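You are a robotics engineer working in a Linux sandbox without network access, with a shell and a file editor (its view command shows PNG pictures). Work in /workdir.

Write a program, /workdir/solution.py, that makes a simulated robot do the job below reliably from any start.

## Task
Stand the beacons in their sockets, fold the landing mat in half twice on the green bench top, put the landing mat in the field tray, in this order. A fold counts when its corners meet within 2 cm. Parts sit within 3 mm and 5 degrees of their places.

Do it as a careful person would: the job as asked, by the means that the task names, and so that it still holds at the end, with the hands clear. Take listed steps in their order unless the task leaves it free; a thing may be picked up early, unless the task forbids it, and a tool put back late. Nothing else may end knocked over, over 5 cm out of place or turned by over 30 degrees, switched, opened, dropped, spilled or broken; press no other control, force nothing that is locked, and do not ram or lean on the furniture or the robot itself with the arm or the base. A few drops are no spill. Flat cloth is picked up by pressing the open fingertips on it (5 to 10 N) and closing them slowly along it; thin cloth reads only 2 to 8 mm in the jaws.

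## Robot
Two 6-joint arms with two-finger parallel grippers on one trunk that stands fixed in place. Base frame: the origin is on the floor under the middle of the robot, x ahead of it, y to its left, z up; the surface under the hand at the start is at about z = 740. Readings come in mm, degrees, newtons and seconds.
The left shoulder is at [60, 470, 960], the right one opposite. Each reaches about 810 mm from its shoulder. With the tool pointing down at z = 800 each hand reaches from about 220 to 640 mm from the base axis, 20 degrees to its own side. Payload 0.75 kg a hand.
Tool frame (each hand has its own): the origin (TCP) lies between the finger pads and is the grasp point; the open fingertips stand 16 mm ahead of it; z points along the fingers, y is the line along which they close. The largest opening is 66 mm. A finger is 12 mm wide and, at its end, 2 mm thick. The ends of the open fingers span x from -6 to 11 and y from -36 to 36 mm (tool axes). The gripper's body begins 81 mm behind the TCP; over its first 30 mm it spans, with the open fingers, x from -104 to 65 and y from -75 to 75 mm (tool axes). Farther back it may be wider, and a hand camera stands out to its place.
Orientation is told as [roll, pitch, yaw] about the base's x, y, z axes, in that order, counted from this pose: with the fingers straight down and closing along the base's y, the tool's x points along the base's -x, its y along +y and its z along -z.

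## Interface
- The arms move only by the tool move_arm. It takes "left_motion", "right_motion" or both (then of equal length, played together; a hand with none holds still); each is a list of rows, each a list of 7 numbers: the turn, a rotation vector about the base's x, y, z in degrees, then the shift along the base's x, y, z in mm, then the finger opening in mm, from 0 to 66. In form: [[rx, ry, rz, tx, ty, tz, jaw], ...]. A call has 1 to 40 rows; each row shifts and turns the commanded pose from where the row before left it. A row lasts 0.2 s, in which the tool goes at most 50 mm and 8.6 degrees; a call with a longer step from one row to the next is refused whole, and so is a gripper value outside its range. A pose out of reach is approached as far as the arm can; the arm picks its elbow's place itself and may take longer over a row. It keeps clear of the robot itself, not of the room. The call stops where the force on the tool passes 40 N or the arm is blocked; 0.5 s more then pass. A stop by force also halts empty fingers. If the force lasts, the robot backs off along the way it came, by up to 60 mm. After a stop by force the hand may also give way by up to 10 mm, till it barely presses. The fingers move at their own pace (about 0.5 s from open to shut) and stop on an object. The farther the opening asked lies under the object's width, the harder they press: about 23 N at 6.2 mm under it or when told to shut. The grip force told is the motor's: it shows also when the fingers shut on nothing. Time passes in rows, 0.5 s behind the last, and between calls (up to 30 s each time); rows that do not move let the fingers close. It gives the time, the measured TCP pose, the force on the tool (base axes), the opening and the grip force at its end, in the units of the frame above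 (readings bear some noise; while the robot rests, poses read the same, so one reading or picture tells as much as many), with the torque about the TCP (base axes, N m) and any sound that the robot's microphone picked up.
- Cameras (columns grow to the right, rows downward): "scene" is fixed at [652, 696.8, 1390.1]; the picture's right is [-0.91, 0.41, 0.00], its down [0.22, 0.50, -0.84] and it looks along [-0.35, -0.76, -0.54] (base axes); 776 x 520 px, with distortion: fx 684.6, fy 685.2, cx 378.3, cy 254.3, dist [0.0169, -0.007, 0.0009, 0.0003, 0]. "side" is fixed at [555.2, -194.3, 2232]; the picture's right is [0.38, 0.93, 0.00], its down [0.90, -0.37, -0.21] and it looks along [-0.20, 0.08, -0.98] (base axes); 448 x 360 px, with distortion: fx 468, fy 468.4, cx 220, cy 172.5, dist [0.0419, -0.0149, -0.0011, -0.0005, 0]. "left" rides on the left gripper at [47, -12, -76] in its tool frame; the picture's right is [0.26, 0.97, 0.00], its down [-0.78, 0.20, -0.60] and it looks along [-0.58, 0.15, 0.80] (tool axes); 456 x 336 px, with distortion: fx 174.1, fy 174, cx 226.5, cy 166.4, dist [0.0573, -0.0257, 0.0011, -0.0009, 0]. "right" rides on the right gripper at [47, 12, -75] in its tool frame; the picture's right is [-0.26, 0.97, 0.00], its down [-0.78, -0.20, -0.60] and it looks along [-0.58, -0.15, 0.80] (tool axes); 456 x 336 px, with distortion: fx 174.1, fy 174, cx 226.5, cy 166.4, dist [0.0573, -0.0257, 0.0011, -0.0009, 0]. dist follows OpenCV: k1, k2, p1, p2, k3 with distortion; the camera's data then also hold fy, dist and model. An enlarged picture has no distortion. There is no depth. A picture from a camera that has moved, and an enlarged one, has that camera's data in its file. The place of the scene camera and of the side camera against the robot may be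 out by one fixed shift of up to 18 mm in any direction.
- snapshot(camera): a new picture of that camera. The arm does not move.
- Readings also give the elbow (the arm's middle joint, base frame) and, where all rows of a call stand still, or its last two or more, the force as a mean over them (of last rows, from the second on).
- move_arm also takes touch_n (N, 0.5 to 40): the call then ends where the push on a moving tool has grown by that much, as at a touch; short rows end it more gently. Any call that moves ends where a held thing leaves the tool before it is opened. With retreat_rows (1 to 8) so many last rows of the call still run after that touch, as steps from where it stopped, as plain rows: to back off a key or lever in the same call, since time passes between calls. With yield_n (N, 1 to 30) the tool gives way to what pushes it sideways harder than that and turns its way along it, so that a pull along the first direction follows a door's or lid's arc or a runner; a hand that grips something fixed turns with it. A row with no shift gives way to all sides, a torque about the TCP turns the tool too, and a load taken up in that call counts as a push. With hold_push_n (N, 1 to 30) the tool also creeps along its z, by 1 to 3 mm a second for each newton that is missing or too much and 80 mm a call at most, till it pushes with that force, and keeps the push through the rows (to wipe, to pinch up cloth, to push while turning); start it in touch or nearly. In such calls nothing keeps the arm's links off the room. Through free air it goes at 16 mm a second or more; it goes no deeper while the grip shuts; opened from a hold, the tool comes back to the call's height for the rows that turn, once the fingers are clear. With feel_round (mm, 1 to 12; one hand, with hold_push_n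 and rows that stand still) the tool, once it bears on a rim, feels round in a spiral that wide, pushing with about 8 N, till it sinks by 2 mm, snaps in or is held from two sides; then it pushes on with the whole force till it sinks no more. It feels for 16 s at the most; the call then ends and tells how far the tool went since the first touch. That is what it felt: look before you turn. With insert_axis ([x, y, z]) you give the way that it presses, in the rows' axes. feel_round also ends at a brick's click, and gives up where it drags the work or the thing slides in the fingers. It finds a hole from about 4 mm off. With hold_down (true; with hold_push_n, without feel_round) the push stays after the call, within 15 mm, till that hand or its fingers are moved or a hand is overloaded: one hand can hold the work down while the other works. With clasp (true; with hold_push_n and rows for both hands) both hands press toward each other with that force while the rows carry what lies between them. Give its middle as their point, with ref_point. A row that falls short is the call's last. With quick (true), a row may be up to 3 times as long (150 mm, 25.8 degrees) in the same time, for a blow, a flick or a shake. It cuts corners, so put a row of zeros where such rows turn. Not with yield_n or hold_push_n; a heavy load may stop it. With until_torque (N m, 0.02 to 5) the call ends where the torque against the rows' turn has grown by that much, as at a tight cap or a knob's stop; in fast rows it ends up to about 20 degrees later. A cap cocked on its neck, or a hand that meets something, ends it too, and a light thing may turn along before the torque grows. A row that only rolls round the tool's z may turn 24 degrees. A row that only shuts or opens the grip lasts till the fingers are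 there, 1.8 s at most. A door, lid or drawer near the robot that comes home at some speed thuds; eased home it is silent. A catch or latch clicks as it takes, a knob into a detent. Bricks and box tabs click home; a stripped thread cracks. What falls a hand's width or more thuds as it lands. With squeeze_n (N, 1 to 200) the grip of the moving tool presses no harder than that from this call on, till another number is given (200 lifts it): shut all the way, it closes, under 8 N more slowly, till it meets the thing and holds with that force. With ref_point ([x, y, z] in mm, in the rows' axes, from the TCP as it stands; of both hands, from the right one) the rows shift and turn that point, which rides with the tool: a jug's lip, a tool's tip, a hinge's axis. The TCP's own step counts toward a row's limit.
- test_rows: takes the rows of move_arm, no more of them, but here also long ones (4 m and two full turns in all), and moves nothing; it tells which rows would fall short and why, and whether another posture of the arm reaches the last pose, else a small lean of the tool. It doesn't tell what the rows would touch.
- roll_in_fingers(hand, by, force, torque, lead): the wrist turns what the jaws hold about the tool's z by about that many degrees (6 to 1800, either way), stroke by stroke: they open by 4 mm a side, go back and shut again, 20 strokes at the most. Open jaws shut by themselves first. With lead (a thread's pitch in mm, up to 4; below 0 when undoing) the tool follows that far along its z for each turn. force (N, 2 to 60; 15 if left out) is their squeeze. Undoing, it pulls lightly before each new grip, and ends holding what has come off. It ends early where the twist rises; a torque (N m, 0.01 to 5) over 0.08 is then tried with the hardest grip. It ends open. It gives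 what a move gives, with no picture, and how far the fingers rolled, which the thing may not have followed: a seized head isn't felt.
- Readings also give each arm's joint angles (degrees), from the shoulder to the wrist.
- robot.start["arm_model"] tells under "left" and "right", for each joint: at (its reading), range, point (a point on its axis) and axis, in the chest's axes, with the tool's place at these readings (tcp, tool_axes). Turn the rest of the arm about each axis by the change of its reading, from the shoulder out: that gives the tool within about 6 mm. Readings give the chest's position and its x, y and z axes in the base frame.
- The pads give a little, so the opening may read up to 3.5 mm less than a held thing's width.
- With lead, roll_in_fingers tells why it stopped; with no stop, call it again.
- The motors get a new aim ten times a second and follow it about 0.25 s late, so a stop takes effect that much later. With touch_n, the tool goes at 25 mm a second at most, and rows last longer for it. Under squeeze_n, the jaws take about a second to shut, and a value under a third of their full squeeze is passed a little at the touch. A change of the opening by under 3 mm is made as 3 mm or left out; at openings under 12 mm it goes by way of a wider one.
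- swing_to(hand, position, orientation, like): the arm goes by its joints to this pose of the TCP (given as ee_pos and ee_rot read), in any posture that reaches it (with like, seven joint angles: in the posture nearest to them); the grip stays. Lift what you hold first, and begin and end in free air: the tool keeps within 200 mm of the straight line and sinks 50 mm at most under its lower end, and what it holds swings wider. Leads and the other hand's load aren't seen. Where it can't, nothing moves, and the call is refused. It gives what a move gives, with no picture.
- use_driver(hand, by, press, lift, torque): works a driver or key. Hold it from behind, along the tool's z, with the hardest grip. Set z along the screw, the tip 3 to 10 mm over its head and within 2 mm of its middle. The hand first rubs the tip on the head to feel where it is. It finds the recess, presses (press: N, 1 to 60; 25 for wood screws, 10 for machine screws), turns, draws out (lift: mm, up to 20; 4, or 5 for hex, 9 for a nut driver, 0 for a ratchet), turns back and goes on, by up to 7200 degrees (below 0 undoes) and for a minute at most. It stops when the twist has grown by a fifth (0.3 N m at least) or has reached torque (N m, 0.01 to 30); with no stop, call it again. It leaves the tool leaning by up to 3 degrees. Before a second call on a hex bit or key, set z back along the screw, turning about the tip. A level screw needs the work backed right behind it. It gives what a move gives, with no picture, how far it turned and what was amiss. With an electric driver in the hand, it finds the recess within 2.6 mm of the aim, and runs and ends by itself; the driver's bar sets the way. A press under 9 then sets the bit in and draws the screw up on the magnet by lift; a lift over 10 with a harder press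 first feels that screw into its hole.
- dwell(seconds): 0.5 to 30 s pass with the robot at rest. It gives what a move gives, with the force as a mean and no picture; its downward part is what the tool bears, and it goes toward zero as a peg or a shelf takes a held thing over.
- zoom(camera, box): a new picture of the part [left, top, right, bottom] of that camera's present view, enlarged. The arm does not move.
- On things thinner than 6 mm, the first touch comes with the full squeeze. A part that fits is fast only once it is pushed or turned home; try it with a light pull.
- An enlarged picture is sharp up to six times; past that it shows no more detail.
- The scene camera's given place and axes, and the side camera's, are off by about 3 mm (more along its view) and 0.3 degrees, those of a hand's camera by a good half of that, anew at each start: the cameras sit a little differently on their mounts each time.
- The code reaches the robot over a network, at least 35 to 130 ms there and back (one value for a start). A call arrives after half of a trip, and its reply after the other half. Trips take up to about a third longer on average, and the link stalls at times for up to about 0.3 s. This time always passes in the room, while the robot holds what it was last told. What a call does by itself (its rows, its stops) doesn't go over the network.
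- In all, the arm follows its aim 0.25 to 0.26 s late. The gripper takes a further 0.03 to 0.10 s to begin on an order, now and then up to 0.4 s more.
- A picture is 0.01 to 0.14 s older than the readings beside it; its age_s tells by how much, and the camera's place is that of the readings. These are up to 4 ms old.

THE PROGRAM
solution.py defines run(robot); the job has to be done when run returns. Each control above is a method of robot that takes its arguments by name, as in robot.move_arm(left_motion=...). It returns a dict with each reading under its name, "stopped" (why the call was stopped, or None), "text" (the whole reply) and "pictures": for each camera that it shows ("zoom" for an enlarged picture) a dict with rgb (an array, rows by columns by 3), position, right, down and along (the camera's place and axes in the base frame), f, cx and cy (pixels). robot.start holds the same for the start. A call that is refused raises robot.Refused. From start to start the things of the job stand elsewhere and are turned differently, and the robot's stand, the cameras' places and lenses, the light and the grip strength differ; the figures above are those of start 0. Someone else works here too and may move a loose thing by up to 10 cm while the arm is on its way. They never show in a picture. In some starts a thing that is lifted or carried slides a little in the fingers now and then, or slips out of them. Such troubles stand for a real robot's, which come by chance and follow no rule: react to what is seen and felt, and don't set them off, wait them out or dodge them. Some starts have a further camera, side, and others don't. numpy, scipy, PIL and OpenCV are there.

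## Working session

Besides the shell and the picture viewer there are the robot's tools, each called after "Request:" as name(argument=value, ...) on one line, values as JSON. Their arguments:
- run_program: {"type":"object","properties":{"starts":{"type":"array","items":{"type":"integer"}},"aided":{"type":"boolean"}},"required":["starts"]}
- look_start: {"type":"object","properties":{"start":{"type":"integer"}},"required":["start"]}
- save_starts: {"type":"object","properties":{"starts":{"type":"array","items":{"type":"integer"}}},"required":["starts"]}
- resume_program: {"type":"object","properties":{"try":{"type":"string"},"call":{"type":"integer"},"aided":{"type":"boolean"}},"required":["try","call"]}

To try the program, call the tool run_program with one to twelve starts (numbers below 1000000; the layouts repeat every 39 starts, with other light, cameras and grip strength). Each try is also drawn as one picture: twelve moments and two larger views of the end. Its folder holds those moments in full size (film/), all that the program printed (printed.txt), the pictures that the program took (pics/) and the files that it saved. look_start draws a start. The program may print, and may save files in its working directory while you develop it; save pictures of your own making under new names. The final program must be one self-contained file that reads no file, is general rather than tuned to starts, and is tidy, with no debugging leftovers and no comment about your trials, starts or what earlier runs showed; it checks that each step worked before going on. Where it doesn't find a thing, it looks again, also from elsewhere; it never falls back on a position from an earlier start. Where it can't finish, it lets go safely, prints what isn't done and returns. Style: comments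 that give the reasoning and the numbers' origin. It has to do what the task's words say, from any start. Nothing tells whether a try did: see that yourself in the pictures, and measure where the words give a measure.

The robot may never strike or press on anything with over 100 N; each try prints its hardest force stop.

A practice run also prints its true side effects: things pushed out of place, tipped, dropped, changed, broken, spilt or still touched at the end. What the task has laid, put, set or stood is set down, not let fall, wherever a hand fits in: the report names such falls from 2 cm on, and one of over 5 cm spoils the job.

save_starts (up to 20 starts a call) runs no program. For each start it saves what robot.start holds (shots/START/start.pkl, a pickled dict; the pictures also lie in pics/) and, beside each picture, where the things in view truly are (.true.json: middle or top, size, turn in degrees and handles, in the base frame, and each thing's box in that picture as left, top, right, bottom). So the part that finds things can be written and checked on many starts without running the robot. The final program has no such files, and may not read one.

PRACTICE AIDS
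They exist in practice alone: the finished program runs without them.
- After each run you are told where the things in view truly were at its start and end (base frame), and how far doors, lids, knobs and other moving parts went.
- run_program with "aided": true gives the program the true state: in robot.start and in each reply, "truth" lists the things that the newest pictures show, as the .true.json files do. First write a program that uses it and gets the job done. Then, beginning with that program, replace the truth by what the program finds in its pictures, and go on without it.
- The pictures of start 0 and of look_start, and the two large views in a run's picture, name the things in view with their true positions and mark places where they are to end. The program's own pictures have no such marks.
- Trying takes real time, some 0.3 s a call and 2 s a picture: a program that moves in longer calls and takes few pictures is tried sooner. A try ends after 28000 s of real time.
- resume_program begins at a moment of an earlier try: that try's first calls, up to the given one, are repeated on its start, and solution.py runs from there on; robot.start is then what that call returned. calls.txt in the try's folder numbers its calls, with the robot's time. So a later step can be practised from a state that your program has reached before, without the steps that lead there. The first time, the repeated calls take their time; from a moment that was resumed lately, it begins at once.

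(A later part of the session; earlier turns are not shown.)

View /workdir/view/b.png

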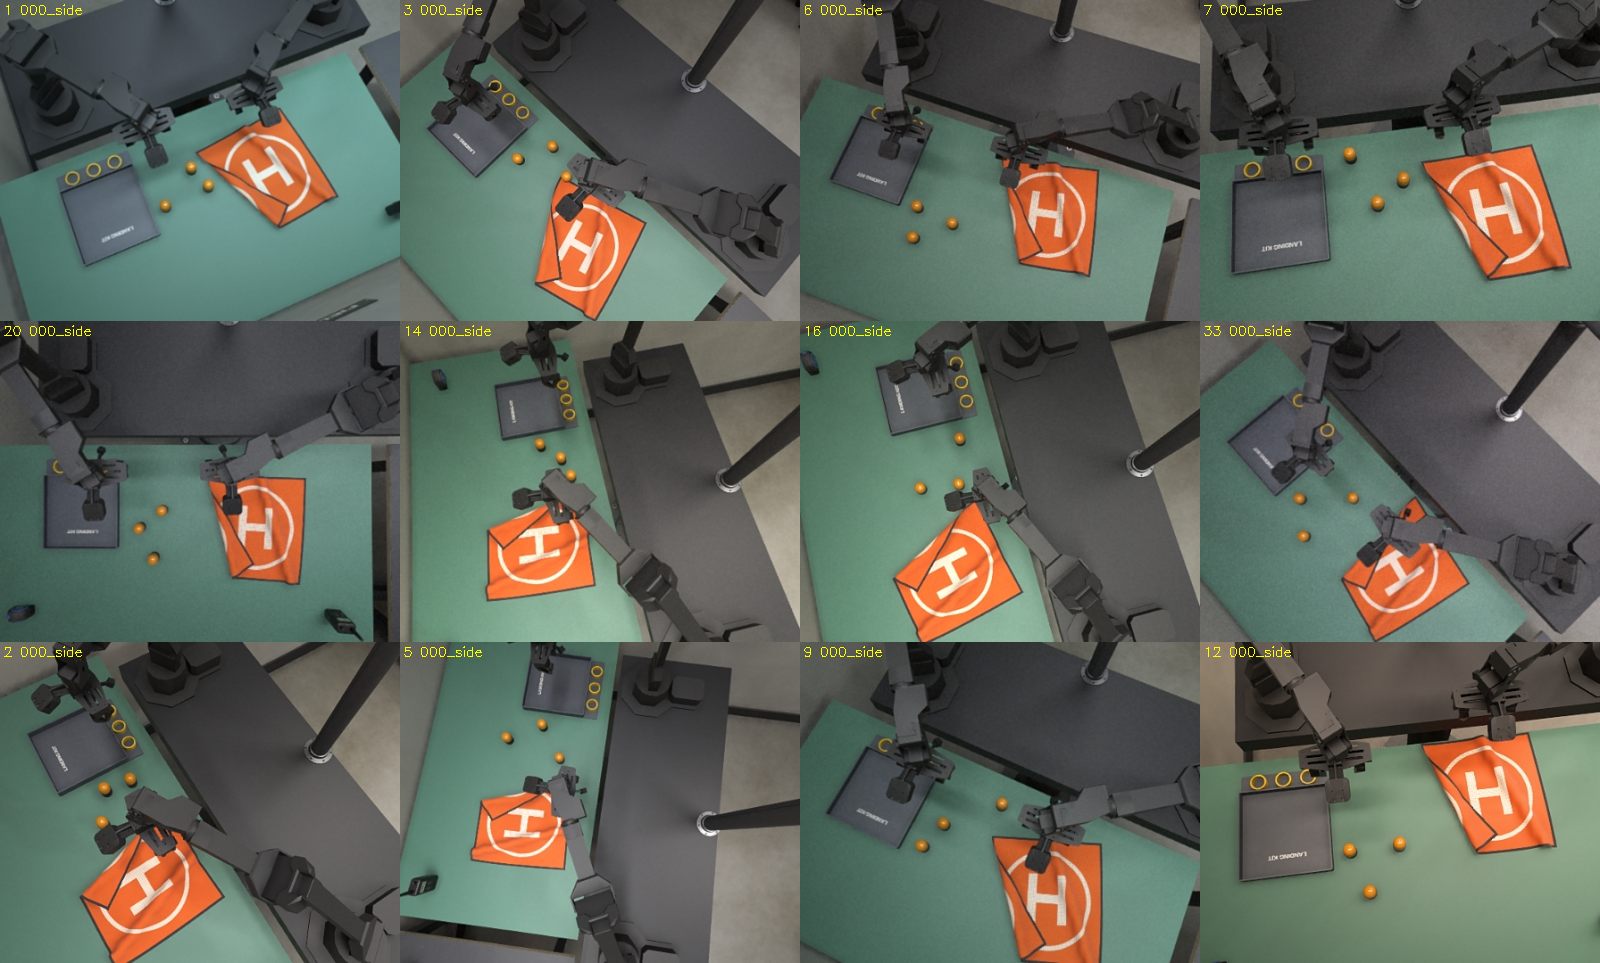

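```bash
cd /workdir && grep -n "def bench_marks" -A32 src/*.py | cut -d- -f3- | head -60; cat dev/kv.py; cat dev/mock.py | head -80
```

```text
src/22_kit.py:48:def bench_marks(view):
    """Marks on the bench's own edges: those green edges that lie on the hull of all green."""
    count, labels, stats, _ = cv2.connectedComponentsWithStats(
        morph(view.masks[GREEN], cv2.MORPH_OPEN, 2).astype(np.uint8))
    large = [k for k in range(1, count) if stats[k, cv2.CC_STAT_AREA] > 0.02 * labels.size]
    marks = edge_marks(view, GREEN, 12.0)
    if not large or not len(marks):
        return marks[:0]
    rim = cv2.convexHull(np.argwhere(np.isin(labels, large))[:, ::-1].astype(np.float32))
    hull = view.on_plane(rim[:, 0])[:, :2].astype(np.float32)
    depth = lambda xy: np.array([cv2.pointPolygonTest(hull, tuple(map(float, p)), True) for p in xy])
    here, inside = depth(marks[:, :2]), depth(marks[:, :2] - 20 * marks[:, 4:6])
    return marks[(np.abs(here) < 7) & (inside - here > 18)]


def find_domes(view):
    """Where on the bench beacons would stand to show the amber patches of a picture."""
    places = []
    for area, uv in blobs(morph(view.masks[AMBER] & ~view.blind, cv2.MORPH_OPEN, 1), 12):
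        foot = view.on_plane(uv, BENCH + DOME_MIDDLE)[0] - DOME_MIDDLE * UP
        if foot[0] > STAND_FRONT and norm(foot) < 1400:
            share = area / max(cv2.contourArea(silhouette(view, foot + DOME)), 1)
            if 0.35 < share < 2.2:
                places.append(foot)
    return places


def fit_dome(view, foot, height_doubt):
    """The foot of an upright beacon, from its dome's outline; None if the outline doesn't match.
    One picture tells the height only by the dome's size, so it is tied to the guess."""
    view = copy.copy(view)
    view.blind = np.zeros_like(view.blind)      # a held dome stands in front of the fingers
    normals, guess = circle(36), np.array(foot, float)
#!/usr/bin/env python3
"""kv.py ncols width view_index pkl... -> view/a.png (view_index may be a comma list; pN = plan of view N)"""
import sys, pickle, cv2, numpy as np, os
exec(open('/workdir/dev/lib.py').read())
def load(f):
    d = pickle.load(open(f, 'rb')); vs = []
    for w in d['views']:
        v = View.__new__(View); v.__dict__.update(w); vs.append(v)
    d['views'] = vs; return d
if __name__ == '__main__':
    nc, w, idx = int(sys.argv[1]), int(sys.argv[2]), sys.argv[3].split(','); ims = []
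    for f in sys.argv[4:]:
        d = load(f)
        for i in idx:
            if i[0] == 'p':
                v = d['views'][int(i[1:])]; o = d['own'][:, :2]; c = (o.min(0) + o.max(0)) / 2; h = np.array([max(130, np.ptp(o[:, 0]) / 2 + 50), max(130, np.ptp(o[:, 1]) / 2 + 40)])
                if 'fold1' in f: c[0] += 70
                if 'fold2' in f or 'gath' in f or 'end' in f: c += [60, -60]
                P = Plan([v], c - h, c + h); im = np.clip(P.rgb, 0, 255).astype(np.uint8)
                for k, p in enumerate(o): cv2.circle(im, tuple(int(x) for x in p - P.low), 2, [(0, 0, 255), (0, 255, 255), (255, 0, 255), (255, 255, 0)][k], -1)
                im = np.ascontiguousarray(im.transpose(1, 0, 2)[::-1, ::-1])
            else: im = d['views'][int(i)].rgb
            im = cv2.resize(im[..., ::-1], (w, int(im.shape[0] * w / im.shape[1])), interpolation=cv2.INTER_AREA if w < im.shape[1] else cv2.INTER_CUBIC)
            cv2.putText(im, f.split('/')[-2].split('start')[-1] + ' ' + os.path.basename(f)[:-4], (3, 14), 0, 0.45, (0, 255, 255), 1); ims.append(im)
    H = max(i.shape[0] for i in ims); ims = [np.pad(i, ((0, H - i.shape[0]), (0, 0), (0, 0))) for i in ims]
    while len(ims) % nc: ims.append(np.zeros_like(ims[0]))
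    cv2.imwrite('/workdir/view/a.png', np.vstack([np.hstack(ims[r:r + nc]) for r in range(0, len(ims), nc)]))
"""Dry run of the cloth code on an ideal robot with drawn pictures: catches typos only."""
import sys, os, pickle, numpy as np
os.makedirs('/tmp/mock', exist_ok=True); os.chdir('/tmp/mock'); os.system('rm -f *')
exec(open('/workdir/solution.py').read())
st = pickle.load(open('/workdir/shots/1/start.pkl', 'rb'))
SH = dict(flat=[(301, 219), (331, -110), (660, -80), (630, 250)], strip=[(318, 232), (318, -113), (473, -113), (473, 232)], packet=[(318, 70), (318, -100), (473, -100), (473, 70)], drag=[(318, 70), (318, -100), (473, -100), (473, 70)])
class Fake:
    class Refused(Exception): pass
    def __init__(s):
        s.start = dict(st); s.r = {k: v for k, v in st.items() if k != 'pictures'}; s.shape = 'flat'; s.start['truth'] = s.truth(); s.tq = 0
        s.cam = {}
        for h in SIDES:
            p, R = s.pose(h); c = st['pictures'][h]
            s.cam[h] = R.T @ (np.array(c['position']) - p), np.array([c[k] for k in ('right', 'down', 'along')]) @ R
    def truth(s): return [dict(name='landing mat', own_corners=[[*p, 740 + 90 * (p[1] < 0 and p[1] > -20)] for p in dict(flat=SH['flat'], strip=[(318, 232), (338, -10), (340, -13), (320, 230)], drag=[(318, 70), (318, 60), (320, 60), (320, 70)], packet=[(318, 70), (318, 60), (320, 60), (320, 70)])[s.shape]], top_z=750, lies_open=.5)]
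    def pose(s, h): return np.array(s.r[h + '_ee_pos'], float), Rotation.from_euler('xyz', s.r[h + '_ee_rot'], degrees=True).as_matrix() @ FINGERS_DOWN
    def move_arm(s, left_motion=None, right_motion=None, **o):
        assert left_motion is None or right_motion is None or len(left_motion) == len(right_motion)
        for h, rows in zip(SIDES, (left_motion, right_motion)):
            if rows is None: continue
            assert 1 <= len(rows) <= 40; p, R = s.pose(h)
            for r in rows:
                assert norm(r[:3]) <= 8.6 and norm(r[3:6]) <= 50 and 0 <= r[6] <= 66, r
                p = p + r[3:6]; R = turn(r[:3]) @ R
            if 'hold_push_n' in o: p[2] = 740 - 16 * R[2, 2]
            w = np.array(rows[0][:3]); s.r[h + '_torque'] = list(-0.4 * unit(w) * (R[:, 2] @ np.cross(unit(w), UP) < 0))
            s.r[h + '_ee_pos'] = list(p); s.r[h + '_ee_rot'] = list(Rotation.from_matrix(R @ FINGERS_DOWN).as_euler('xyz', degrees=True))
            s.r[h + '_opening'] = max(rows[-1][6], 1.7); s.r[h + '_finger_force'] = 16; n = len(rows)
        s.r['clock'] += 0.2 * n + 0.5
        if left_motion and right_motion and s.r['left_opening'] < 2:
            if s.shape == 'flat' and s.r['left_ee_pos'][2] > 1000: s.shape = 'strip'
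            if s.shape == 'strip' and s.r['left_ee_pos'][1] < -120 and s.r['right_opening'] < 2: s.shape = 'drag'
        if s.shape == 'drag' and s.r['left_opening'] > 5: s.shape = 'packet'
        return dict(s.r, stopped=None, text='')
    def dwell(s, seconds): return dict(s.r, stopped=None, text='')
    def draw(s, c):
        v = View(c); w, h = v.size; u, t = np.meshgrid(np.arange(w * 1.), np.arange(h * 1.)); P = v.on_plane(np.c_[u.ravel(), t.ravel()])[:, :2]
        q = np.array(SH[s.shape], float); d = np.min([(P - a) @ left_of(unit(b - a)) for a, b in zip(q, np.roll(q, -1, 0))], 0)
        im = np.where((d > 8)[:, None], [230, 105, 50], np.where((d > 0)[:, None], [60, 60, 62], [90, 125, 108]))
        return dict(c, rgb=im.reshape(h, w, 3).astype(np.uint8))
    def snapshot(s, camera):
        c = dict(st['pictures'][camera])
        if camera in SIDES:
            p, R = s.pose(camera); c['position'] = p + R @ s.cam[camera][0]; c['right'], c['down'], c['along'] = s.cam[camera][1] @ R.T
        return dict(pictures={camera: s.draw(c)}, truth=s.truth())
    def zoom(s, camera, box):
        c = dict(st['pictures'][camera]); k = c['rgb'].shape[1] / (box[2] - box[0]); c.update(f=c['f'] * k, fy=c['f'] * k, cx=(c['cx'] - box[0]) * k, cy=(c['cy'] - box[1]) * k, dist=[0] * 5)
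        return dict(pictures={'zoom': s.draw(c)}, truth=s.truth())
def survey(self): self.rig.park(); self.rig.fixed_view(self.main); self.tray = Tray(np.array([273., -445]), way(0))
Room.survey = survey; Room.look_at_tray = lambda self: None; Beacons.run = lambda self: None; Beacons.check = lambda self: None
if 'STARTS' in globals():
    for n in map(int, sys.argv[1:] or [0]):
        which = lambda robot: STARTS[n]; run(Fake())
else: run(Fake())
```

```bash
cd /workdir && cat src/40_beacons.py; sed -n '/^class Tray/,/^def /p' src/22_kit.py; sed -n '/def find_lying/,/^def [a-z]*_tray/p' src/22_kit.py | head -70
```

```text
# ---------------------------------------------------------------- step 1: the beacons

BEACON_JAWS = 58.0     # 11 mm to spare each side, yet clear of a neighbour 70 mm away
SLIDE = 16.0           # a beacon that slides in the fingers catches again this much lower, by its round top
LOW_CARRY = TRAY_RIM + SLIDE + 3            # a carried foot clears the tray and the mat's ridge ...
HIGH_CARRY = BENCH + BEACON_HEIGHT + 22     # ... or also the standing beacons
RIGHTING_LEAN = -32.0  # a fallen beacon is taken at this lean and stands a quarter turn later: at
                       # both ends the hand's body clears the bench by 15 mm or more
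DOWN = [0.0, 0.0, -1.0]


def distance_to_leg(point, a, b):
    share = np.clip((point - a) @ (b - a) / max((b - a) @ (b - a), 1e-9), 0, 1)
    return norm(point - a - share * (b - a))


class Beacons:
    """Takes the beacons to their sockets with the right hand, which alone reaches the tray."""

    def __init__(self, rig, room):
        self.rig, self.room = rig, room
        self.grip = np.zeros(3)     # the held beacon's foot in tool axes
        self.lean = 0.0             # the hand's lean with that beacon upright
        self.width = 0.0            # the opening that goes with that grip
        self.unseen_slide = False
        self.others = []

    def free_sockets(self):
        return [socket for socket in self.room.tray.sockets
                if all(norm((foot - socket)[:2]) > 8 for foot in self.room.beacons)]

    def loose(self):
        return [foot for foot in self.room.beacons
                if all(norm((foot - socket)[:2]) > 8 for socket in self.room.tray.sockets)]

    def run(self):
        rig, room = self.rig, self.room
        for _ in range(14):
            room.look_at_beacons()
            if not self.free_sockets():
                return
            if not self.loose():
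                raise Trouble("a beacon was not found")
            try:
                fallen = self.take(min(self.loose(), key=lambda p: norm(p[:2] - room.tray.origin)))
                if fallen:
                    self.pick_up(*fallen)
                elif self.lean > 20 or not self.seat():
                    self.set_aside()
            except Trouble as trouble:
                print("Trying again:", trouble)
                say("TROUBLE", trouble)  #DEV
            self.let_go()
            rig.park(["right"])
            room.look_at_tray()
        raise Trouble("the beacons would not go into their sockets")

    def grasp_for(self, foot):
        """The most upright grasp within reach whose fingers keep clear of the other things."""
        def cost(heading, lean):
            pose = Pose(foot + GRIP_HEIGHT * UP, tool_axes(heading, lean))
            fingers = foot[:2] + np.outer([-42, -32, 32, 42], left_of(way(heading)))
            gap = min([norm(fingers - other[:2]).min() - BEACON_RADIUS for other in self.others] + [30.0])
            return (2 * abs(lean) + 0.1 * abs(heading) + 3 * (30 - gap) + 50 * self.room.tray.covers(fingers, 4).any()
                    + 50 * max(0, 20 - reach_to_spare("right", pose)) + 50 * max(0, 12 - stand_clearance(pose)))
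        return min(itertools.product(range(-60, 91, 15), range(-30, 46, 5)), key=lambda c: cost(*c))

    def take(self, foot):
        """Come down in stages and look at each: the beacon may be moved while the hand is on its
        way. If it turns out to have fallen over, tell how it lies instead of taking it."""
        rig, room = self.rig, self.room
        self.others = [other for other in room.beacons if other is not foot]
        heights, stage = (130.0, 50.0, 0.0), 0
        for _ in range(12):
            if stage == 0:
                heading, self.lean = self.grasp_for(foot)
                say('TAKE', rnd(foot), heading, self.lean)  #DEV
            goal = Pose(foot + (GRIP_HEIGHT + heights[stage]) * UP, tool_axes(heading, self.lean))
            if rig.go({"right": goal}, step=(48.0, 25.0, 12.0)[stage], jaws={"right": BEACON_JAWS}):
                raise Trouble("the hand met something on its way to a beacon")
            if stage:
                rig.settle({"right": goal}, within=(3.0, 2.0)[stage - 1], degrees=1.0, tries=2)
            view, _ = rig.hand_view("right", room.marks)
            fallen = stage == 0 and find_lying(view, foot, room.tray)
            if fallen:
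                return fallen
            before = foot
            fits = (fit_dome(view, guess, 3.0) for guess in [before] + find_domes(view))
            foot = next((fit for fit in fits if fit is not None and norm(fit - before) < 130
                         and all(norm(fit - other) > 25 for other in self.others)), None)
            if foot is None:
                raise Trouble("the beacon is no longer where it stood")
            off = rig.pose("right").R.T @ (foot + GRIP_HEIGHT * UP - rig.pose("right").p)
            if norm(foot - before) > (25, 10, 10)[stage]:
                rig.go({"right": rig.pose("right").shifted(max(heights[1] - heights[stage], 0) * UP)})
                stage = 0
            elif stage < 2:
                stage += 1
            elif (np.abs(off) < [3, 4, 3]).all():
                break
        else:
            raise Trouble("the hand did not come to rest round the beacon")
        self.shut_on(foot)
        return None

    def shut_on(self, foot):
        self.rig.play({"right": [(np.zeros(3), np.zeros(3), jaw) for jaw in (48, 42, 37, 25)]})
        pose = self.rig.pose("right")
        self.grip, self.width, self.unseen_slide = pose.R.T @ (foot - pose.p), self.rig.opening("right"), False
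        self.check_hold()

    def pick_up(self, point, axis):
        """Stand a fallen beacon on the bench. If it lies awkwardly for that, only lay it down
        again where the next attempt will find it handy."""
        rig, room = self.rig, self.room
        spot = room.free_spot(room.tray.middle + [0, 200])
        off = wrap(heading_of(axis) - heading_of(point - SHOULDER["right"]))
        pose = Pose(point, tool_axes(heading_of(axis), RIGHTING_LEAN))
        handy = abs(off) < 115 and reach_to_spare("right", pose) > 15 and stand_clearance(pose) > 10
        say('FALLEN', rnd(point), rnd(axis, 2), handy)  #DEV
        lean = RIGHTING_LEAN if handy else 0.0
        reverse = 180 * (not handy and abs(off) > 90)      # keeps the wrist off its end stop
        for height, step in ((70, 40.0), (35, 15.0), (3, 10.0)):
            goal = Pose(point + height * UP, reaching("right", point, tool_axes(heading_of(axis) + reverse, lean)).R)
            if rig.go({"right": goal}, step=step, jaws={"right": BEACON_JAWS - 6}):
                break
            if height == 70:    # it may have rolled on
                point, axis = find_lying(rig.hand_view("right", room.marks)[0], point, room.tray) or (point, axis)
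            else:
                rig.settle({"right": goal}, within=3.0, degrees=2.0, tries=2)
        self.shut_on(point - GRIP_HEIGHT * at_height(axis, 0))
        rig.lift(["right"], 85)
        if handy:
            self.lean = 90 + RIGHTING_LEAN
            rig.go({"right": self.holding_at(at_height(spot, HIGH_CARRY))}, step=30.0)
            rig.go({"right": self.holding_at(spot + 14 * UP)}, step=12.0)
        else:
            R = tool_axes(heading_of(spot - SHOULDER["right"]) + 80 - reverse)
            rig.follow({"right": [Pose(at_height(spot, z), R) for z in (HIGH_CARRY + 25, BENCH + 34)]}, step=20.0)
        self.check_hold()
        self.press_down(14)

    def check_hold(self):
        """The opening is steady to 0.3 mm; it narrows by 2 mm when the beacon slides."""
        opening = self.rig.opening("right")
        if abs(opening - 2 * DOME_RADIUS) > 5:
            raise Trouble("the beacon is not in the fingers")
        if opening < self.width - 1.2:
            self.grip = self.grip + SLIDE * tool_axes(0, self.lean).T @ DOWN
            self.width, self.unseen_slide = opening, True
            say('  SLID', opening)  #DEV

    def held_foot(self):
        pose = self.rig.pose("right")
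        return pose.p + pose.R @ self.grip

    def holding_at(self, foot):
        """The pose that has the held beacon upright with its foot there."""
        R = tool_axes(heading_of(self.room.tray.ahead), self.lean)
        return Pose(foot - R @ self.grip, R)

    def carry(self, *places):
        """Lift and carry over the places, as low as what stands on the way allows."""
        stops = [self.held_foot()[:2]] + [place[:2] for place in places]
        crowded = any(distance_to_leg(other[:2], a, b) < 65 for other in self.others for a, b in zip(stops, stops[1:]))
        z = HIGH_CARRY if crowded else LOW_CARRY
        for _ in range(3):      # the soft joints lag behind a lift
            if self.held_foot()[2] < z - 6:
                self.rig.go({"right": self.rig.pose("right").shifted((z - self.held_foot()[2]) * UP)}, step=20.0)
        self.check_hold()
        self.rig.follow({"right": [self.holding_at(at_height(place, z)) for place in places]}, step=30.0)
        self.check_hold()

    def look_at_load(self):
        """Find the held beacon anew (it may slide in the fingers); also tell whether the sockets
        are where they were."""
        self.check_hold()
        marks = self.room.marks
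        view, fit = self.rig.hand_view("right", marks, self.held_foot() + BEACON)
        view.masks[AMBER] |= view.masks[YELLOW]      # the dome's rim mirrors the green bench
        fits = (fit_dome(view, self.held_foot() + off * UP, 3.0) for off in (0, -7, 7))
        foot = next((foot for foot in fits if foot is not None), None)
        if foot is not None:
            pose = self.rig.pose("right")
            self.grip, self.unseen_slide = pose.R.T @ (foot - pose.p), False
        say('  grip', rnd(self.grip, 1))  #DEV
        return fit is not None and fit.met[marks[:, 6] == YELLOW].sum() >= 15

    def seat(self):
        """Stand the held beacon in the farthest free socket; tells whether it went in."""
        rig, room = self.rig, self.room
        for _ in range(3):
            socket = self.free_sockets()[0]
            say('SEAT', rnd(socket, 1))  #DEV
            self.carry(socket[:2] + 75 * room.tray.ahead, socket)
            if self.look_at_load():
                break
            rig.park(["right"])
            room.look_at_tray()
            room.look_at_beacons()
        else:
            return False
        aim = socket[:2]
        for attempt in range(4):
            if self.unseen_slide or (attempt and self.grip[2] > GRIP_HEIGHT + 7):      # held by its top, it pivots
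                return False
            rig.settle({"right": self.holding_at(at_height(aim, TRAY_RIM + 18))}, within=3.0, degrees=1.0, tries=2)
            self.sink_to(aim)
            if self.held_foot()[2] > SOCKET_TOP - 2:      # on the rim
                self.look_at_load()
                aim = aim - 0.5 * np.clip((self.held_foot() - socket)[:2], -3, 3)
                say('  RIM', rnd(self.held_foot() - socket, 1))  #DEV
                if attempt < 2:
                    continue
                self.press_down(12, feel_round=3)
            for _ in range(2):
                if self.held_foot()[2] > TRAY_FLOOR + 2:
                    self.press_down(10)
            self.look_at_load()
            say('  SEATED?', rnd(self.held_foot() - socket, 1))  #DEV
            if self.held_foot()[2] < TRAY_FLOOR + 5:
                return True
        return False

    def sink_to(self, aim):
        """The bore leaves 1 mm all round, but whenever the wrist reverses, its friction tilts the
        hand by a degree, 4 mm at the foot. So the hand only ever sinks, and steers as it does."""
        free = None
        for height in (17, 12, 8, 5, 2.5, -4, -9):
            if height in (12, 5, 2.5):
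                self.look_at_load()
            foot = self.held_foot()
            drop = np.clip(foot[2] - SOCKET_TOP - height, 1.5, 12 if height > 0 else 6.5)
            sideways = np.clip(aim - foot[:2], -0.8 * drop, 0.8 * drop) * (height > -9)
            self.rig.play({"right": [(np.zeros(3), at_height(sideways, -drop), self.rig.jaw["right"])]})
            say('   foot', rnd(self.held_foot() - at_height(aim, SOCKET_TOP), 1))  #DEV
            force = self.rig.readings["right_force"][2]
            free = force if free is None else free
            if force > free + 14:      # more than the joints' friction: it bears on the ring
                break

    def press_down(self, rows, **options):
        self.rig.hold_still(["right"], rows, hold_push_n=7, insert_axis=DOWN, **options)

    def set_aside(self):
        """Stand the held beacon on the bench near the tray, to take it again with a fresh, upright grip."""
        spot = self.room.free_spot(self.room.tray.middle + [0, 200])
        self.carry(spot)
        self.rig.go({"right": self.holding_at(spot + 10 * UP)}, step=12.0)
        self.press_down(14)

    def let_go(self):
        rig = self.rig
        rig.play({"right": [(np.zeros(3), np.zeros(3), jaw) for jaw in (42, BEACON_JAWS)]})
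        rig.go({"right": rig.pose("right").shifted(80 * UP)}, step=25.0)
class Tray(NamedTuple):
    """The middle socket's place and the level direction from it into the tray."""
    origin: np.ndarray
    ahead: np.ndarray

    @property
    def sockets(self):
        return [at_height(self.origin + k * SOCKET_PITCH * left_of(self.ahead), TRAY_FLOOR) for k in (-1, 0, 1)]

    @property
    def middle(self):
        return self.origin + SOCKETS_TO_MIDDLE * self.ahead

    def covers(self, xy, margin=0.0):
        d = np.asarray(xy)[..., :2] - self.middle
        along, across, half = d @ self.ahead, d @ left_of(self.ahead), TRAY_INSIDE / 2 + TRAY_WALL + margin
        return (np.abs(across) < half) & (along < half) & (along > -half - 54)

    def walls(self):
        half = TRAY_INSIDE / 2
        return [np.array([at_height(self.middle + far * out + along * left_of(out), z) for far in (half, half + TRAY_WALL)
                          for along in (-half, half) for z in (BENCH, TRAY_RIM)])
                for out in (self.ahead, -self.ahead, left_of(self.ahead), -left_of(self.ahead))]

    def marks(self):
        """The rings' outer and inner walls, and the three outer walls that stand on the bench."""
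        rows = [[*(socket[:2] + radius * out), TRAY_FLOOR, SOCKET_TOP, *(sense * out), YELLOW]
                for socket in self.sockets for radius, sense in ((SOCKET_OUTSIDE, 1), (SOCKET_BORE, -1))
                for out in circle(20)]
        rows += [[*(self.middle + (TRAY_INSIDE / 2 + TRAY_WALL) * out + along * left_of(out)), BENCH, TRAY_RIM, *-out, GREEN]
                 for out in (self.ahead, left_of(self.ahead), -left_of(self.ahead)) for along in range(-110, 111, 11)]
        return np.array(rows)


def find_tray(view, low, high):
def find_lying(view, near, tray):
    """The point GRIP_HEIGHT along a fallen beacon's axis and the level direction toward its dome;
    None if no beacon lies near there. Seen from above, only a fallen one shows its black base."""
    floor = TRAY_FLOOR if tray.covers(near) else BENCH
    ignored = np.any([view.blind] + [shadow_of(view, wall, 1) for wall in tray.walls()], axis=0)
    domes = [view.on_plane(uv, floor + BEACON_RADIUS)[0]
             for _, uv in blobs(morph(view.masks[AMBER] & ~view.blind, cv2.MORPH_OPEN, 1), 60)]
    dome = min(domes, key=lambda p: norm((p - near)[:2]), default=None)
    if dome is None or norm((dome - near)[:2]) > 60:
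        return None
    ways = circle(72)

    def pixels(alongs, acrosses):
        xy = np.stack([dome[:2] + a * ways + b * left_of(ways) for a in alongs for b in acrosses], 1)
        return view.project(np.dstack([xy, np.full(xy.shape[:2], dome[2])]))

    def darkness(uv):
        """The base is grey-black, with little over half the light of the tray's floor; shadows
        on the bench stay green."""
        u, v, light = log_ratios(view.sample(view.smooth, uv))
        dark = np.clip((0.9 - light / usual) / 0.25, 0, 1) * (np.abs(u + v) < 0.25)
        return (dark * (view.sample(ignored, uv) == 0)).mean(1)

    usual = np.percentile(log_ratios(view.sample(view.smooth, pixels([36], [0])))[2], 65)
    base = darkness(pixels((22, 28, 34, 39), (-13, -5, 5, 13)))
    # Other dark things go on sideways; and the dome is square where the base joins it.
    score = (base - 0.5 * darkness(pixels((24, 34), (-26, 26)))
             + 0.5 * view.sample(view.masks[AMBER], pixels((8, 11, 14), (-14, 14))).mean(1))
    score = cv2.blur(np.tile(score, 3), (1, 5))[72:144, 0]
    say('  lying? %.2f %.2f' % (base[score.argmax()], score.max()))  #DEV
    if base[score.argmax()] < 0.5:
        return None
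    weight = np.clip(score - 0.7 * score.max(), 0, None) * (ways @ ways[score.argmax()] > 0.5)
    axis = -unit(weight @ ways)
    return dome - (DOME_MIDDLE - GRIP_HEIGHT) * at_height(axis, 0), axis


class Tray(NamedTuple):
    """The middle socket's place and the level direction from it into the tray."""
    origin: np.ndarray
    ahead: np.ndarray

    @property
    def sockets(self):
        return [at_height(self.origin + k * SOCKET_PITCH * left_of(self.ahead), TRAY_FLOOR) for k in (-1, 0, 1)]

    @property
    def middle(self):
        return self.origin + SOCKETS_TO_MIDDLE * self.ahead

    def covers(self, xy, margin=0.0):
        d = np.asarray(xy)[..., :2] - self.middle
        along, across, half = d @ self.ahead, d @ left_of(self.ahead), TRAY_INSIDE / 2 + TRAY_WALL + margin
        return (np.abs(across) < half) & (along < half) & (along > -half - 54)

    def walls(self):
        half = TRAY_INSIDE / 2
        return [np.array([at_height(self.middle + far * out + along * left_of(out), z) for far in (half, half + TRAY_WALL)
                          for along in (-half, half) for z in (BENCH, TRAY_RIM)])
                for out in (self.ahead, -self.ahead, left_of(self.ahead), -left_of(self.ahead))]

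    def marks(self):
        """The rings' outer and inner walls, and the three outer walls that stand on the bench."""
        rows = [[*(socket[:2] + radius * out), TRAY_FLOOR, SOCKET_TOP, *(sense * out), YELLOW]
                for socket in self.sockets for radius, sense in ((SOCKET_OUTSIDE, 1), (SOCKET_BORE, -1))
                for out in circle(20)]
        rows += [[*(self.middle + (TRAY_INSIDE / 2 + TRAY_WALL) * out + along * left_of(out)), BENCH, TRAY_RIM, *-out, GREEN]
                 for out in (self.ahead, left_of(self.ahead), -left_of(self.ahead)) for along in range(-110, 111, 11)]
        return np.array(rows)
```

```bash
cd /workdir && sed -n '/^beacons/,/BEACONS done/p' runs/039_start19/log.txt | grep -v -E "^  (fit|dome|TRUE)" | cut -c1-200 | sed -n '1,140p'
```

```text
beacons [[484, -161, 740], [482, -247, 740], [311, -172, 740]]
TAKE [311, -172, 740] 0 0
 9 t=8 r [307.2,-181.5,908.2] [-1.0,0.2,-0.4] F[-4,-6,0] o58.0 g0   
  lying? 0.00 0.45
 11 t=10 r [316.6,-165.2,828.2] [0.7,-0.6,-0.3] F[0,2,4] o58.0 g0   
 12 t=10 r [313.8,-171.5,822.7] [-0.1,-0.2,0.3] F[1,1,2] o58.0 g0   
 14 t=12 r [314.2,-171.7,821.6] [-0.0,-0.4,0.2] F[2,2,3] o58.0 g0   
TAKE [242, -234, 743] 75 0
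 15 t=14 r [244.0,-235.1,904.1] [-0.7,-1.2,74.5] F[7,7,-2] o58.0 g0   
  lying? 0.00 0.43
 17 t=16 r [243.5,-231.8,834.5] [-0.4,-1.4,75.3] F[2,1,4] o58.0 g0   
 18 t=17 r [240.5,-234.3,822.7] [0.2,0.2,75.2] F[-1,-2,4] o58.0 g0   
 19 t=18 r [240.5,-234.1,822.0] [0.1,0.4,75.1] F[-2,-6,1] o58.0 g0   
 21 t=19 r [247.5,-227.0,782.4] [-0.7,-0.4,74.7] F[2,1,5] o58.0 g0   
 22 t=20 r [243.0,-230.7,778.2] [-0.1,-0.3,75.3] F[0,1,4] o58.0 g0   
 24 t=22 r [242.5,-231.1,777.5] [-0.0,-0.2,75.3] F[1,1,6] o34.3 g21   
SEAT [270.7, -512.7, 744.0]
 25 t=24 r [236.6,-239.0,808.7] [0.9,1.8,75.4] F[-1,0,-5] o32.0 g17   
 26 t=24 r [237.4,-238.6,820.7] [1.3,1.8,75.5] F[-1,0,-7] o32.0 g23   
  SLID 32.0
 27 t=28 r [278.2,-503.7,843.3] [-0.0,1.6,-0.1] F[7,0,-3] o32.0 g23   
  grip [4.0, 0.2, 62.4]
 29 t=29 r [273.3,-513.0,848.0] [-0.3,-0.1,0.6] F[7,-1,-4] o32.0 g24   
 30 t=30 r [276.6,-514.1,845.7] [-0.6,-1.5,0.5] F[2,1,4] o32.0 g23   
   foot [3.6, -1.9, 24.2]
  grip [4.8, -0.6, 64.3]
 32 t=30 r [272.3,-512.3,835.8] [-0.7,-2.5,0.7] F[0,-1,4] o32.0 g22   
   foot [-0.4, -1.0, 12.3]
 33 t=31 r [272.9,-511.4,831.0] [-0.7,-2.4,0.6] F[2,0,5] o32.0 g23   
   foot [0.1, -0.1, 7.5]
  grip [5.0, -0.7, 65.2]
 35 t=32 r [272.0,-510.9,829.7] [-0.5,-3.4,0.9] F[2,-2,4] o32.0 g23   
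   foot [0.3, 0.5, 5.3]
  grip [5.3, -1.2, 64.9]
 37 t=33 r [272.0,-511.1,826.4] [-0.2,-3.5,0.9] F[1,-1,4] o32.0 g22   
   foot [0.1, 0.1, 2.3]
 38 t=34 r [271.5,-511.3,821.1] [-0.3,-3.4,0.9] F[0,-1,8] o32.0 g22   
   foot [-0.5, -0.3, -3.0]
 39 t=35 r [272.0,-511.0,813.7] [-0.2,-3.3,0.9] F[0,-2,4] o32.0 g23   
   foot [-0.2, 0.2, -10.4]
 40 t=38 r [274.7,-511.3,807.6] [-0.4,-4.0,0.9] F[2,-1,11] o32.0 g22 hold_push_n  
  grip [6.8, -0.9, 63.0]
  SEATED? [1.1, -0.4, -0.3]
 42 t=39 r [271.3,-511.2,804.9] [-0.3,-3.7,0.7] F[2,-1,4] o58.0 g0   
 43 t=41 r [265.7,-510.3,876.7] [0.1,-2.2,0.6] F[0,-1,-6] o58.0 g0   
 44 t=42 r [238.8,-623.1,1053.7] [0.1,-1.3,0.1] F[-4,4,-5] o58.0 g0   
  tray score 0.29
tray side [283.3, -440.5] -1.2
beacons [[484, -161, 740], [482, -247, 740], [281, -513, 744]]
TAKE [482, -247, 740] 15 0
 48 t=46 r [480.3,-253.3,905.2] [-0.7,0.4,15.1] F[-9,-4,-1] o58.0 g0   
  lying? 0.00 0.38
 50 t=48 r [485.4,-244.8,826.1] [0.1,-0.3,14.6] F[3,1,2] o58.0 g0   
 51 t=48 r [481.9,-246.6,819.6] [0.1,-0.0,15.0] F[2,1,3] o58.0 g0   
 53 t=50 r [477.6,-249.0,773.4] [0.1,-0.0,15.0] F[2,1,2] o58.0 g0   
 55 t=52 r [476.2,-249.2,771.1] [-0.2,-0.0,15.4] F[1,-2,4] o34.3 g21   
SEAT [283.3, -440.5, 744.0]
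 56 t=53 r [468.5,-253.0,797.1] [-0.6,2.6,15.3] F[0,-2,-6] o35.4 g0   
 57 t=55 r [468.7,-252.9,819.8] [-0.7,2.9,15.3] F[-1,0,-6] o32.5 g23   
  SLID 32.5
 58 t=57 r [291.3,-438.8,855.4] [1.0,-1.4,-1.1] F[8,0,-2] o32.2 g22   
  grip [4.9, -2.0, 60.9]
 60 t=58 r [288.8,-438.0,849.2] [0.4,-0.5,-1.4] F[6,0,-1] o32.2 g22   
 61 t=59 r [288.4,-438.1,841.9] [0.4,-1.5,-1.2] F[1,1,4] o32.2 g21   
   foot [1.8, 0.9, 21.9]
  grip [4.2, -1.6, 61.8]
 63 t=60 r [286.4,-438.2,833.0] [0.3,-1.2,-1.5] F[1,0,4] o32.2 g21   
   foot [0.2, 1.1, 12.1]
 64 t=61 r [286.5,-439.2,829.0] [0.3,-1.2,-1.7] F[1,2,3] o32.2 g22   
   foot [0.3, 0.2, 8.1]
  grip [4.1, -1.9, 62.2]
 66 t=62 r [286.3,-439.2,826.1] [0.2,-1.2,-1.8] F[1,0,4] o32.2 g22   
   foot [0.1, -0.2, 4.8]
  grip [4.5, -1.7, 62.3]
 68 t=63 r [286.4,-439.7,823.5] [0.1,-1.1,-1.8] F[2,0,4] o32.2 g21   
   foot [-0.3, -0.6, 2.1]
 69 t=64 r [286.9,-439.7,818.8] [0.1,-1.2,-1.7] F[0,0,10] o32.2 g22   
   foot [0.3, -0.6, -2.6]
 70 t=65 r [288.0,-438.9,813.8] [0.1,-1.5,-1.9] F[-1,1,16] o32.5 g22   
   foot [1.7, 0.2, -7.6]
 71 t=67 r [286.5,-438.9,812.6] [0.1,-1.3,-1.8] F[-1,2,12] o32.0 g22 hold_push_n  
 72 t=70 r [286.0,-439.0,810.4] [0.1,-1.2,-1.8] F[-1,0,11] o32.0 g22 hold_push_n  
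  grip [6.6, -1.3, 58.2]
  SEATED? [-10.7, 1.5, 7.0]
 76 t=72 r [270.4,-439.0,834.2] [-0.3,0.8,-1.1] F[0,0,-7] o32.0 g22   
 77 t=72 r [270.7,-439.1,845.2] [-0.4,0.8,-1.1] F[0,1,-7] o32.0 g22   
 78 t=75 r [445.1,-246.4,848.9] [-0.6,-1.1,-1.3] F[-8,-4,-1] o32.0 g22   
 79 t=76 r [446.8,-240.5,812.9] [0.3,-0.5,-1.2] F[2,1,2] o32.0 g21   
 80 t=80 r [448.3,-239.7,799.8] [0.6,-1.0,-1.2] F[3,1,9] o32.0 g22 hold_push_n  
 81 t=81 r [446.4,-240.4,797.7] [0.5,-0.8,-1.1] F[2,1,4] o58.0 g0   
 82 t=82 r [441.1,-242.7,857.3] [-0.7,1.4,-1.2] F[-1,0,-4] o58.0 g0   
 83 t=85 r [240.4,-618.0,1068.5] [1.9,-1.4,0.1] F[-4,2,-5] o58.0 g0   
  tray score 0.29
tray side [287.3, -442.4] -1.2
beacons [[484, -161, 740], [471, -238, 740], [285, -515, 744]]
TAKE [471, -238, 740] 30 0
 87 t=89 r [466.4,-245.3,906.8] [-0.9,-0.4,29.8] F[-8,-6,-2] o58.0 g0   
  lying? 0.00 0.42
 89 t=90 r [476.7,-234.2,827.3] [-0.2,-0.3,29.8] F[-1,-1,3] o58.0 g0   
 90 t=91 r [473.0,-235.7,820.8] [-0.2,-0.1,30.1] F[3,2,2] o58.0 g0   
 92 t=93 r [468.1,-236.9,780.4] [0.2,-0.0,30.1] F[3,2,3] o58.0 g0   
 93 t=94 r [468.0,-237.1,776.5] [0.2,0.1,30.1] F[2,2,2] o58.0 g0   
 95 t=96 r [467.6,-237.4,775.4] [0.3,0.1,30.1] F[-1,0,4] o34.1 g20   
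SEAT [287.3, -442.4, 744.0]
 96 t=97 r [459.9,-241.9,797.7] [0.4,2.8,30.2] F[-2,0,-5] o34.1 g20   
 97 t=98 r [460.4,-241.7,820.5] [0.4,2.8,30.2] F[-2,0,-5] o34.1 g20   
  TEXT 11 rows: right joints allow a turn about the tool's z of: [170.0, -180.0] / stopped in row 8 (right hand): the held thing left the tool; the commanded pose is now the measured one
 98 t=101 r [379.6,-416.0,835.2] [0.4,-0.2,2.3] F[2,1,2] o25.2 g0  stopped in row 8 (right hand): the held thing left the tool; the commanded pose is now the measured one 
TROUBLE the beacon is not in the fingers
 99 t=102 r [379.6,-416.0,835.1] [0.4,-0.2,2.3] F[2,1,0] o58.0 g0   
 100 t=103 r [377.7,-416.7,905.1] [0.2,1.0,2.2] F[-1,0,-4] o58.0 g0   
 101 t=106 r [239.7,-620.9,1058.4] [0.7,-1.3,0.4] F[-3,2,-5] o58.0 g0   
  tray score 0.29
tray side [287.3, -442.4] -1.2
beacons [[484, -161, 740], [429, -428, 744], [285, -515, 744]]
TAKE [429, -428, 744] 0 0
 105 t=109 r [421.3,-432.9,913.8] [-0.2,0.3,-0.4] F[-8,0,0] o58.0 g0   
  lying? 0.91 1.03
FALLEN [422, -429, 762] [0.13, -0.99] True
 109 t=112 r [428.7,-425.7,835.2] [2.9,33.6,-79.3] F[2,0,4] o52.0 g0   
  lying? 0.78 1.13
 111 t=113 r [419.9,-430.0,798.2] [0.2,32.3,-79.6] F[2,-2,4] o52.0 g0   
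 112 t=115 r [414.7,-427.9,765.2] [-0.7,32.4,-78.9] F[-8,-2,11] o51.5 g0   
 113 t=116 r [417.2,-427.5,764.7] [-0.1,32.1,-78.3] F[-11,-2,9] o51.2 g0   
 114 t=117 r [421.2,-426.6,764.4] [0.6,32.0,-78.4] F[-7,0,8] o33.8 g19   
  TEXT 4 rows: right joints allow a turn about the tool's z of: [120.0, -220.0] / stopped in row 4 (right hand): the held thing left the tool; the commanded pose is now the measured one
 115 t=119 r [414.9,-426.6,832.4] [-2.0,32.6,-79.5] F[0,0,-1] o25.5 g0  stopped in row 4 (right hand): the held thing left the tool; the commanded pose is now the measured one 
 116 t=120 r [417.2,-426.7,839.4] [-1.2,32.3,-79.4] F[2,-1,-5] o25.5 g0   
 117 t=124 r [445.9,-244.8,872.3] [-1.8,-59.7,-1.5] F[2,1,4] o25.5 g0   
 118 t=126 r [434.7,-245.6,788.5] [-1.4,-58.0,0.2] F[-1,-2,4] o25.5 g0   
TROUBLE the beacon is not in the fingers
 119 t=127 r [434.8,-244.3,788.3] [-1.0,-58.0,0.1] F[-1,0,3] o58.5 g0   
 120 t=128 r [435.3,-243.8,857.5] [-3.0,-57.5,2.0] F[4,6,-6] o58.5 g0   
 121 t=132 r [237.3,-619.6,1059.2] [3.0,-0.9,-1.4] F[-5,4,-5] o58.5 g0   
  tray score 0.29
tray side [288.4, -441.9] -1.3
beacons [[484, -161, 740], [454, -401, 744], [286, -514, 744]]
TAKE [454, -401, 744] 0 0
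 125 t=135 r [447.2,-407.9,911.6] [-0.1,0.8,-0.2] F[-7,-1,0] o58.5 g0   
  lying? 0.87 1.03
```

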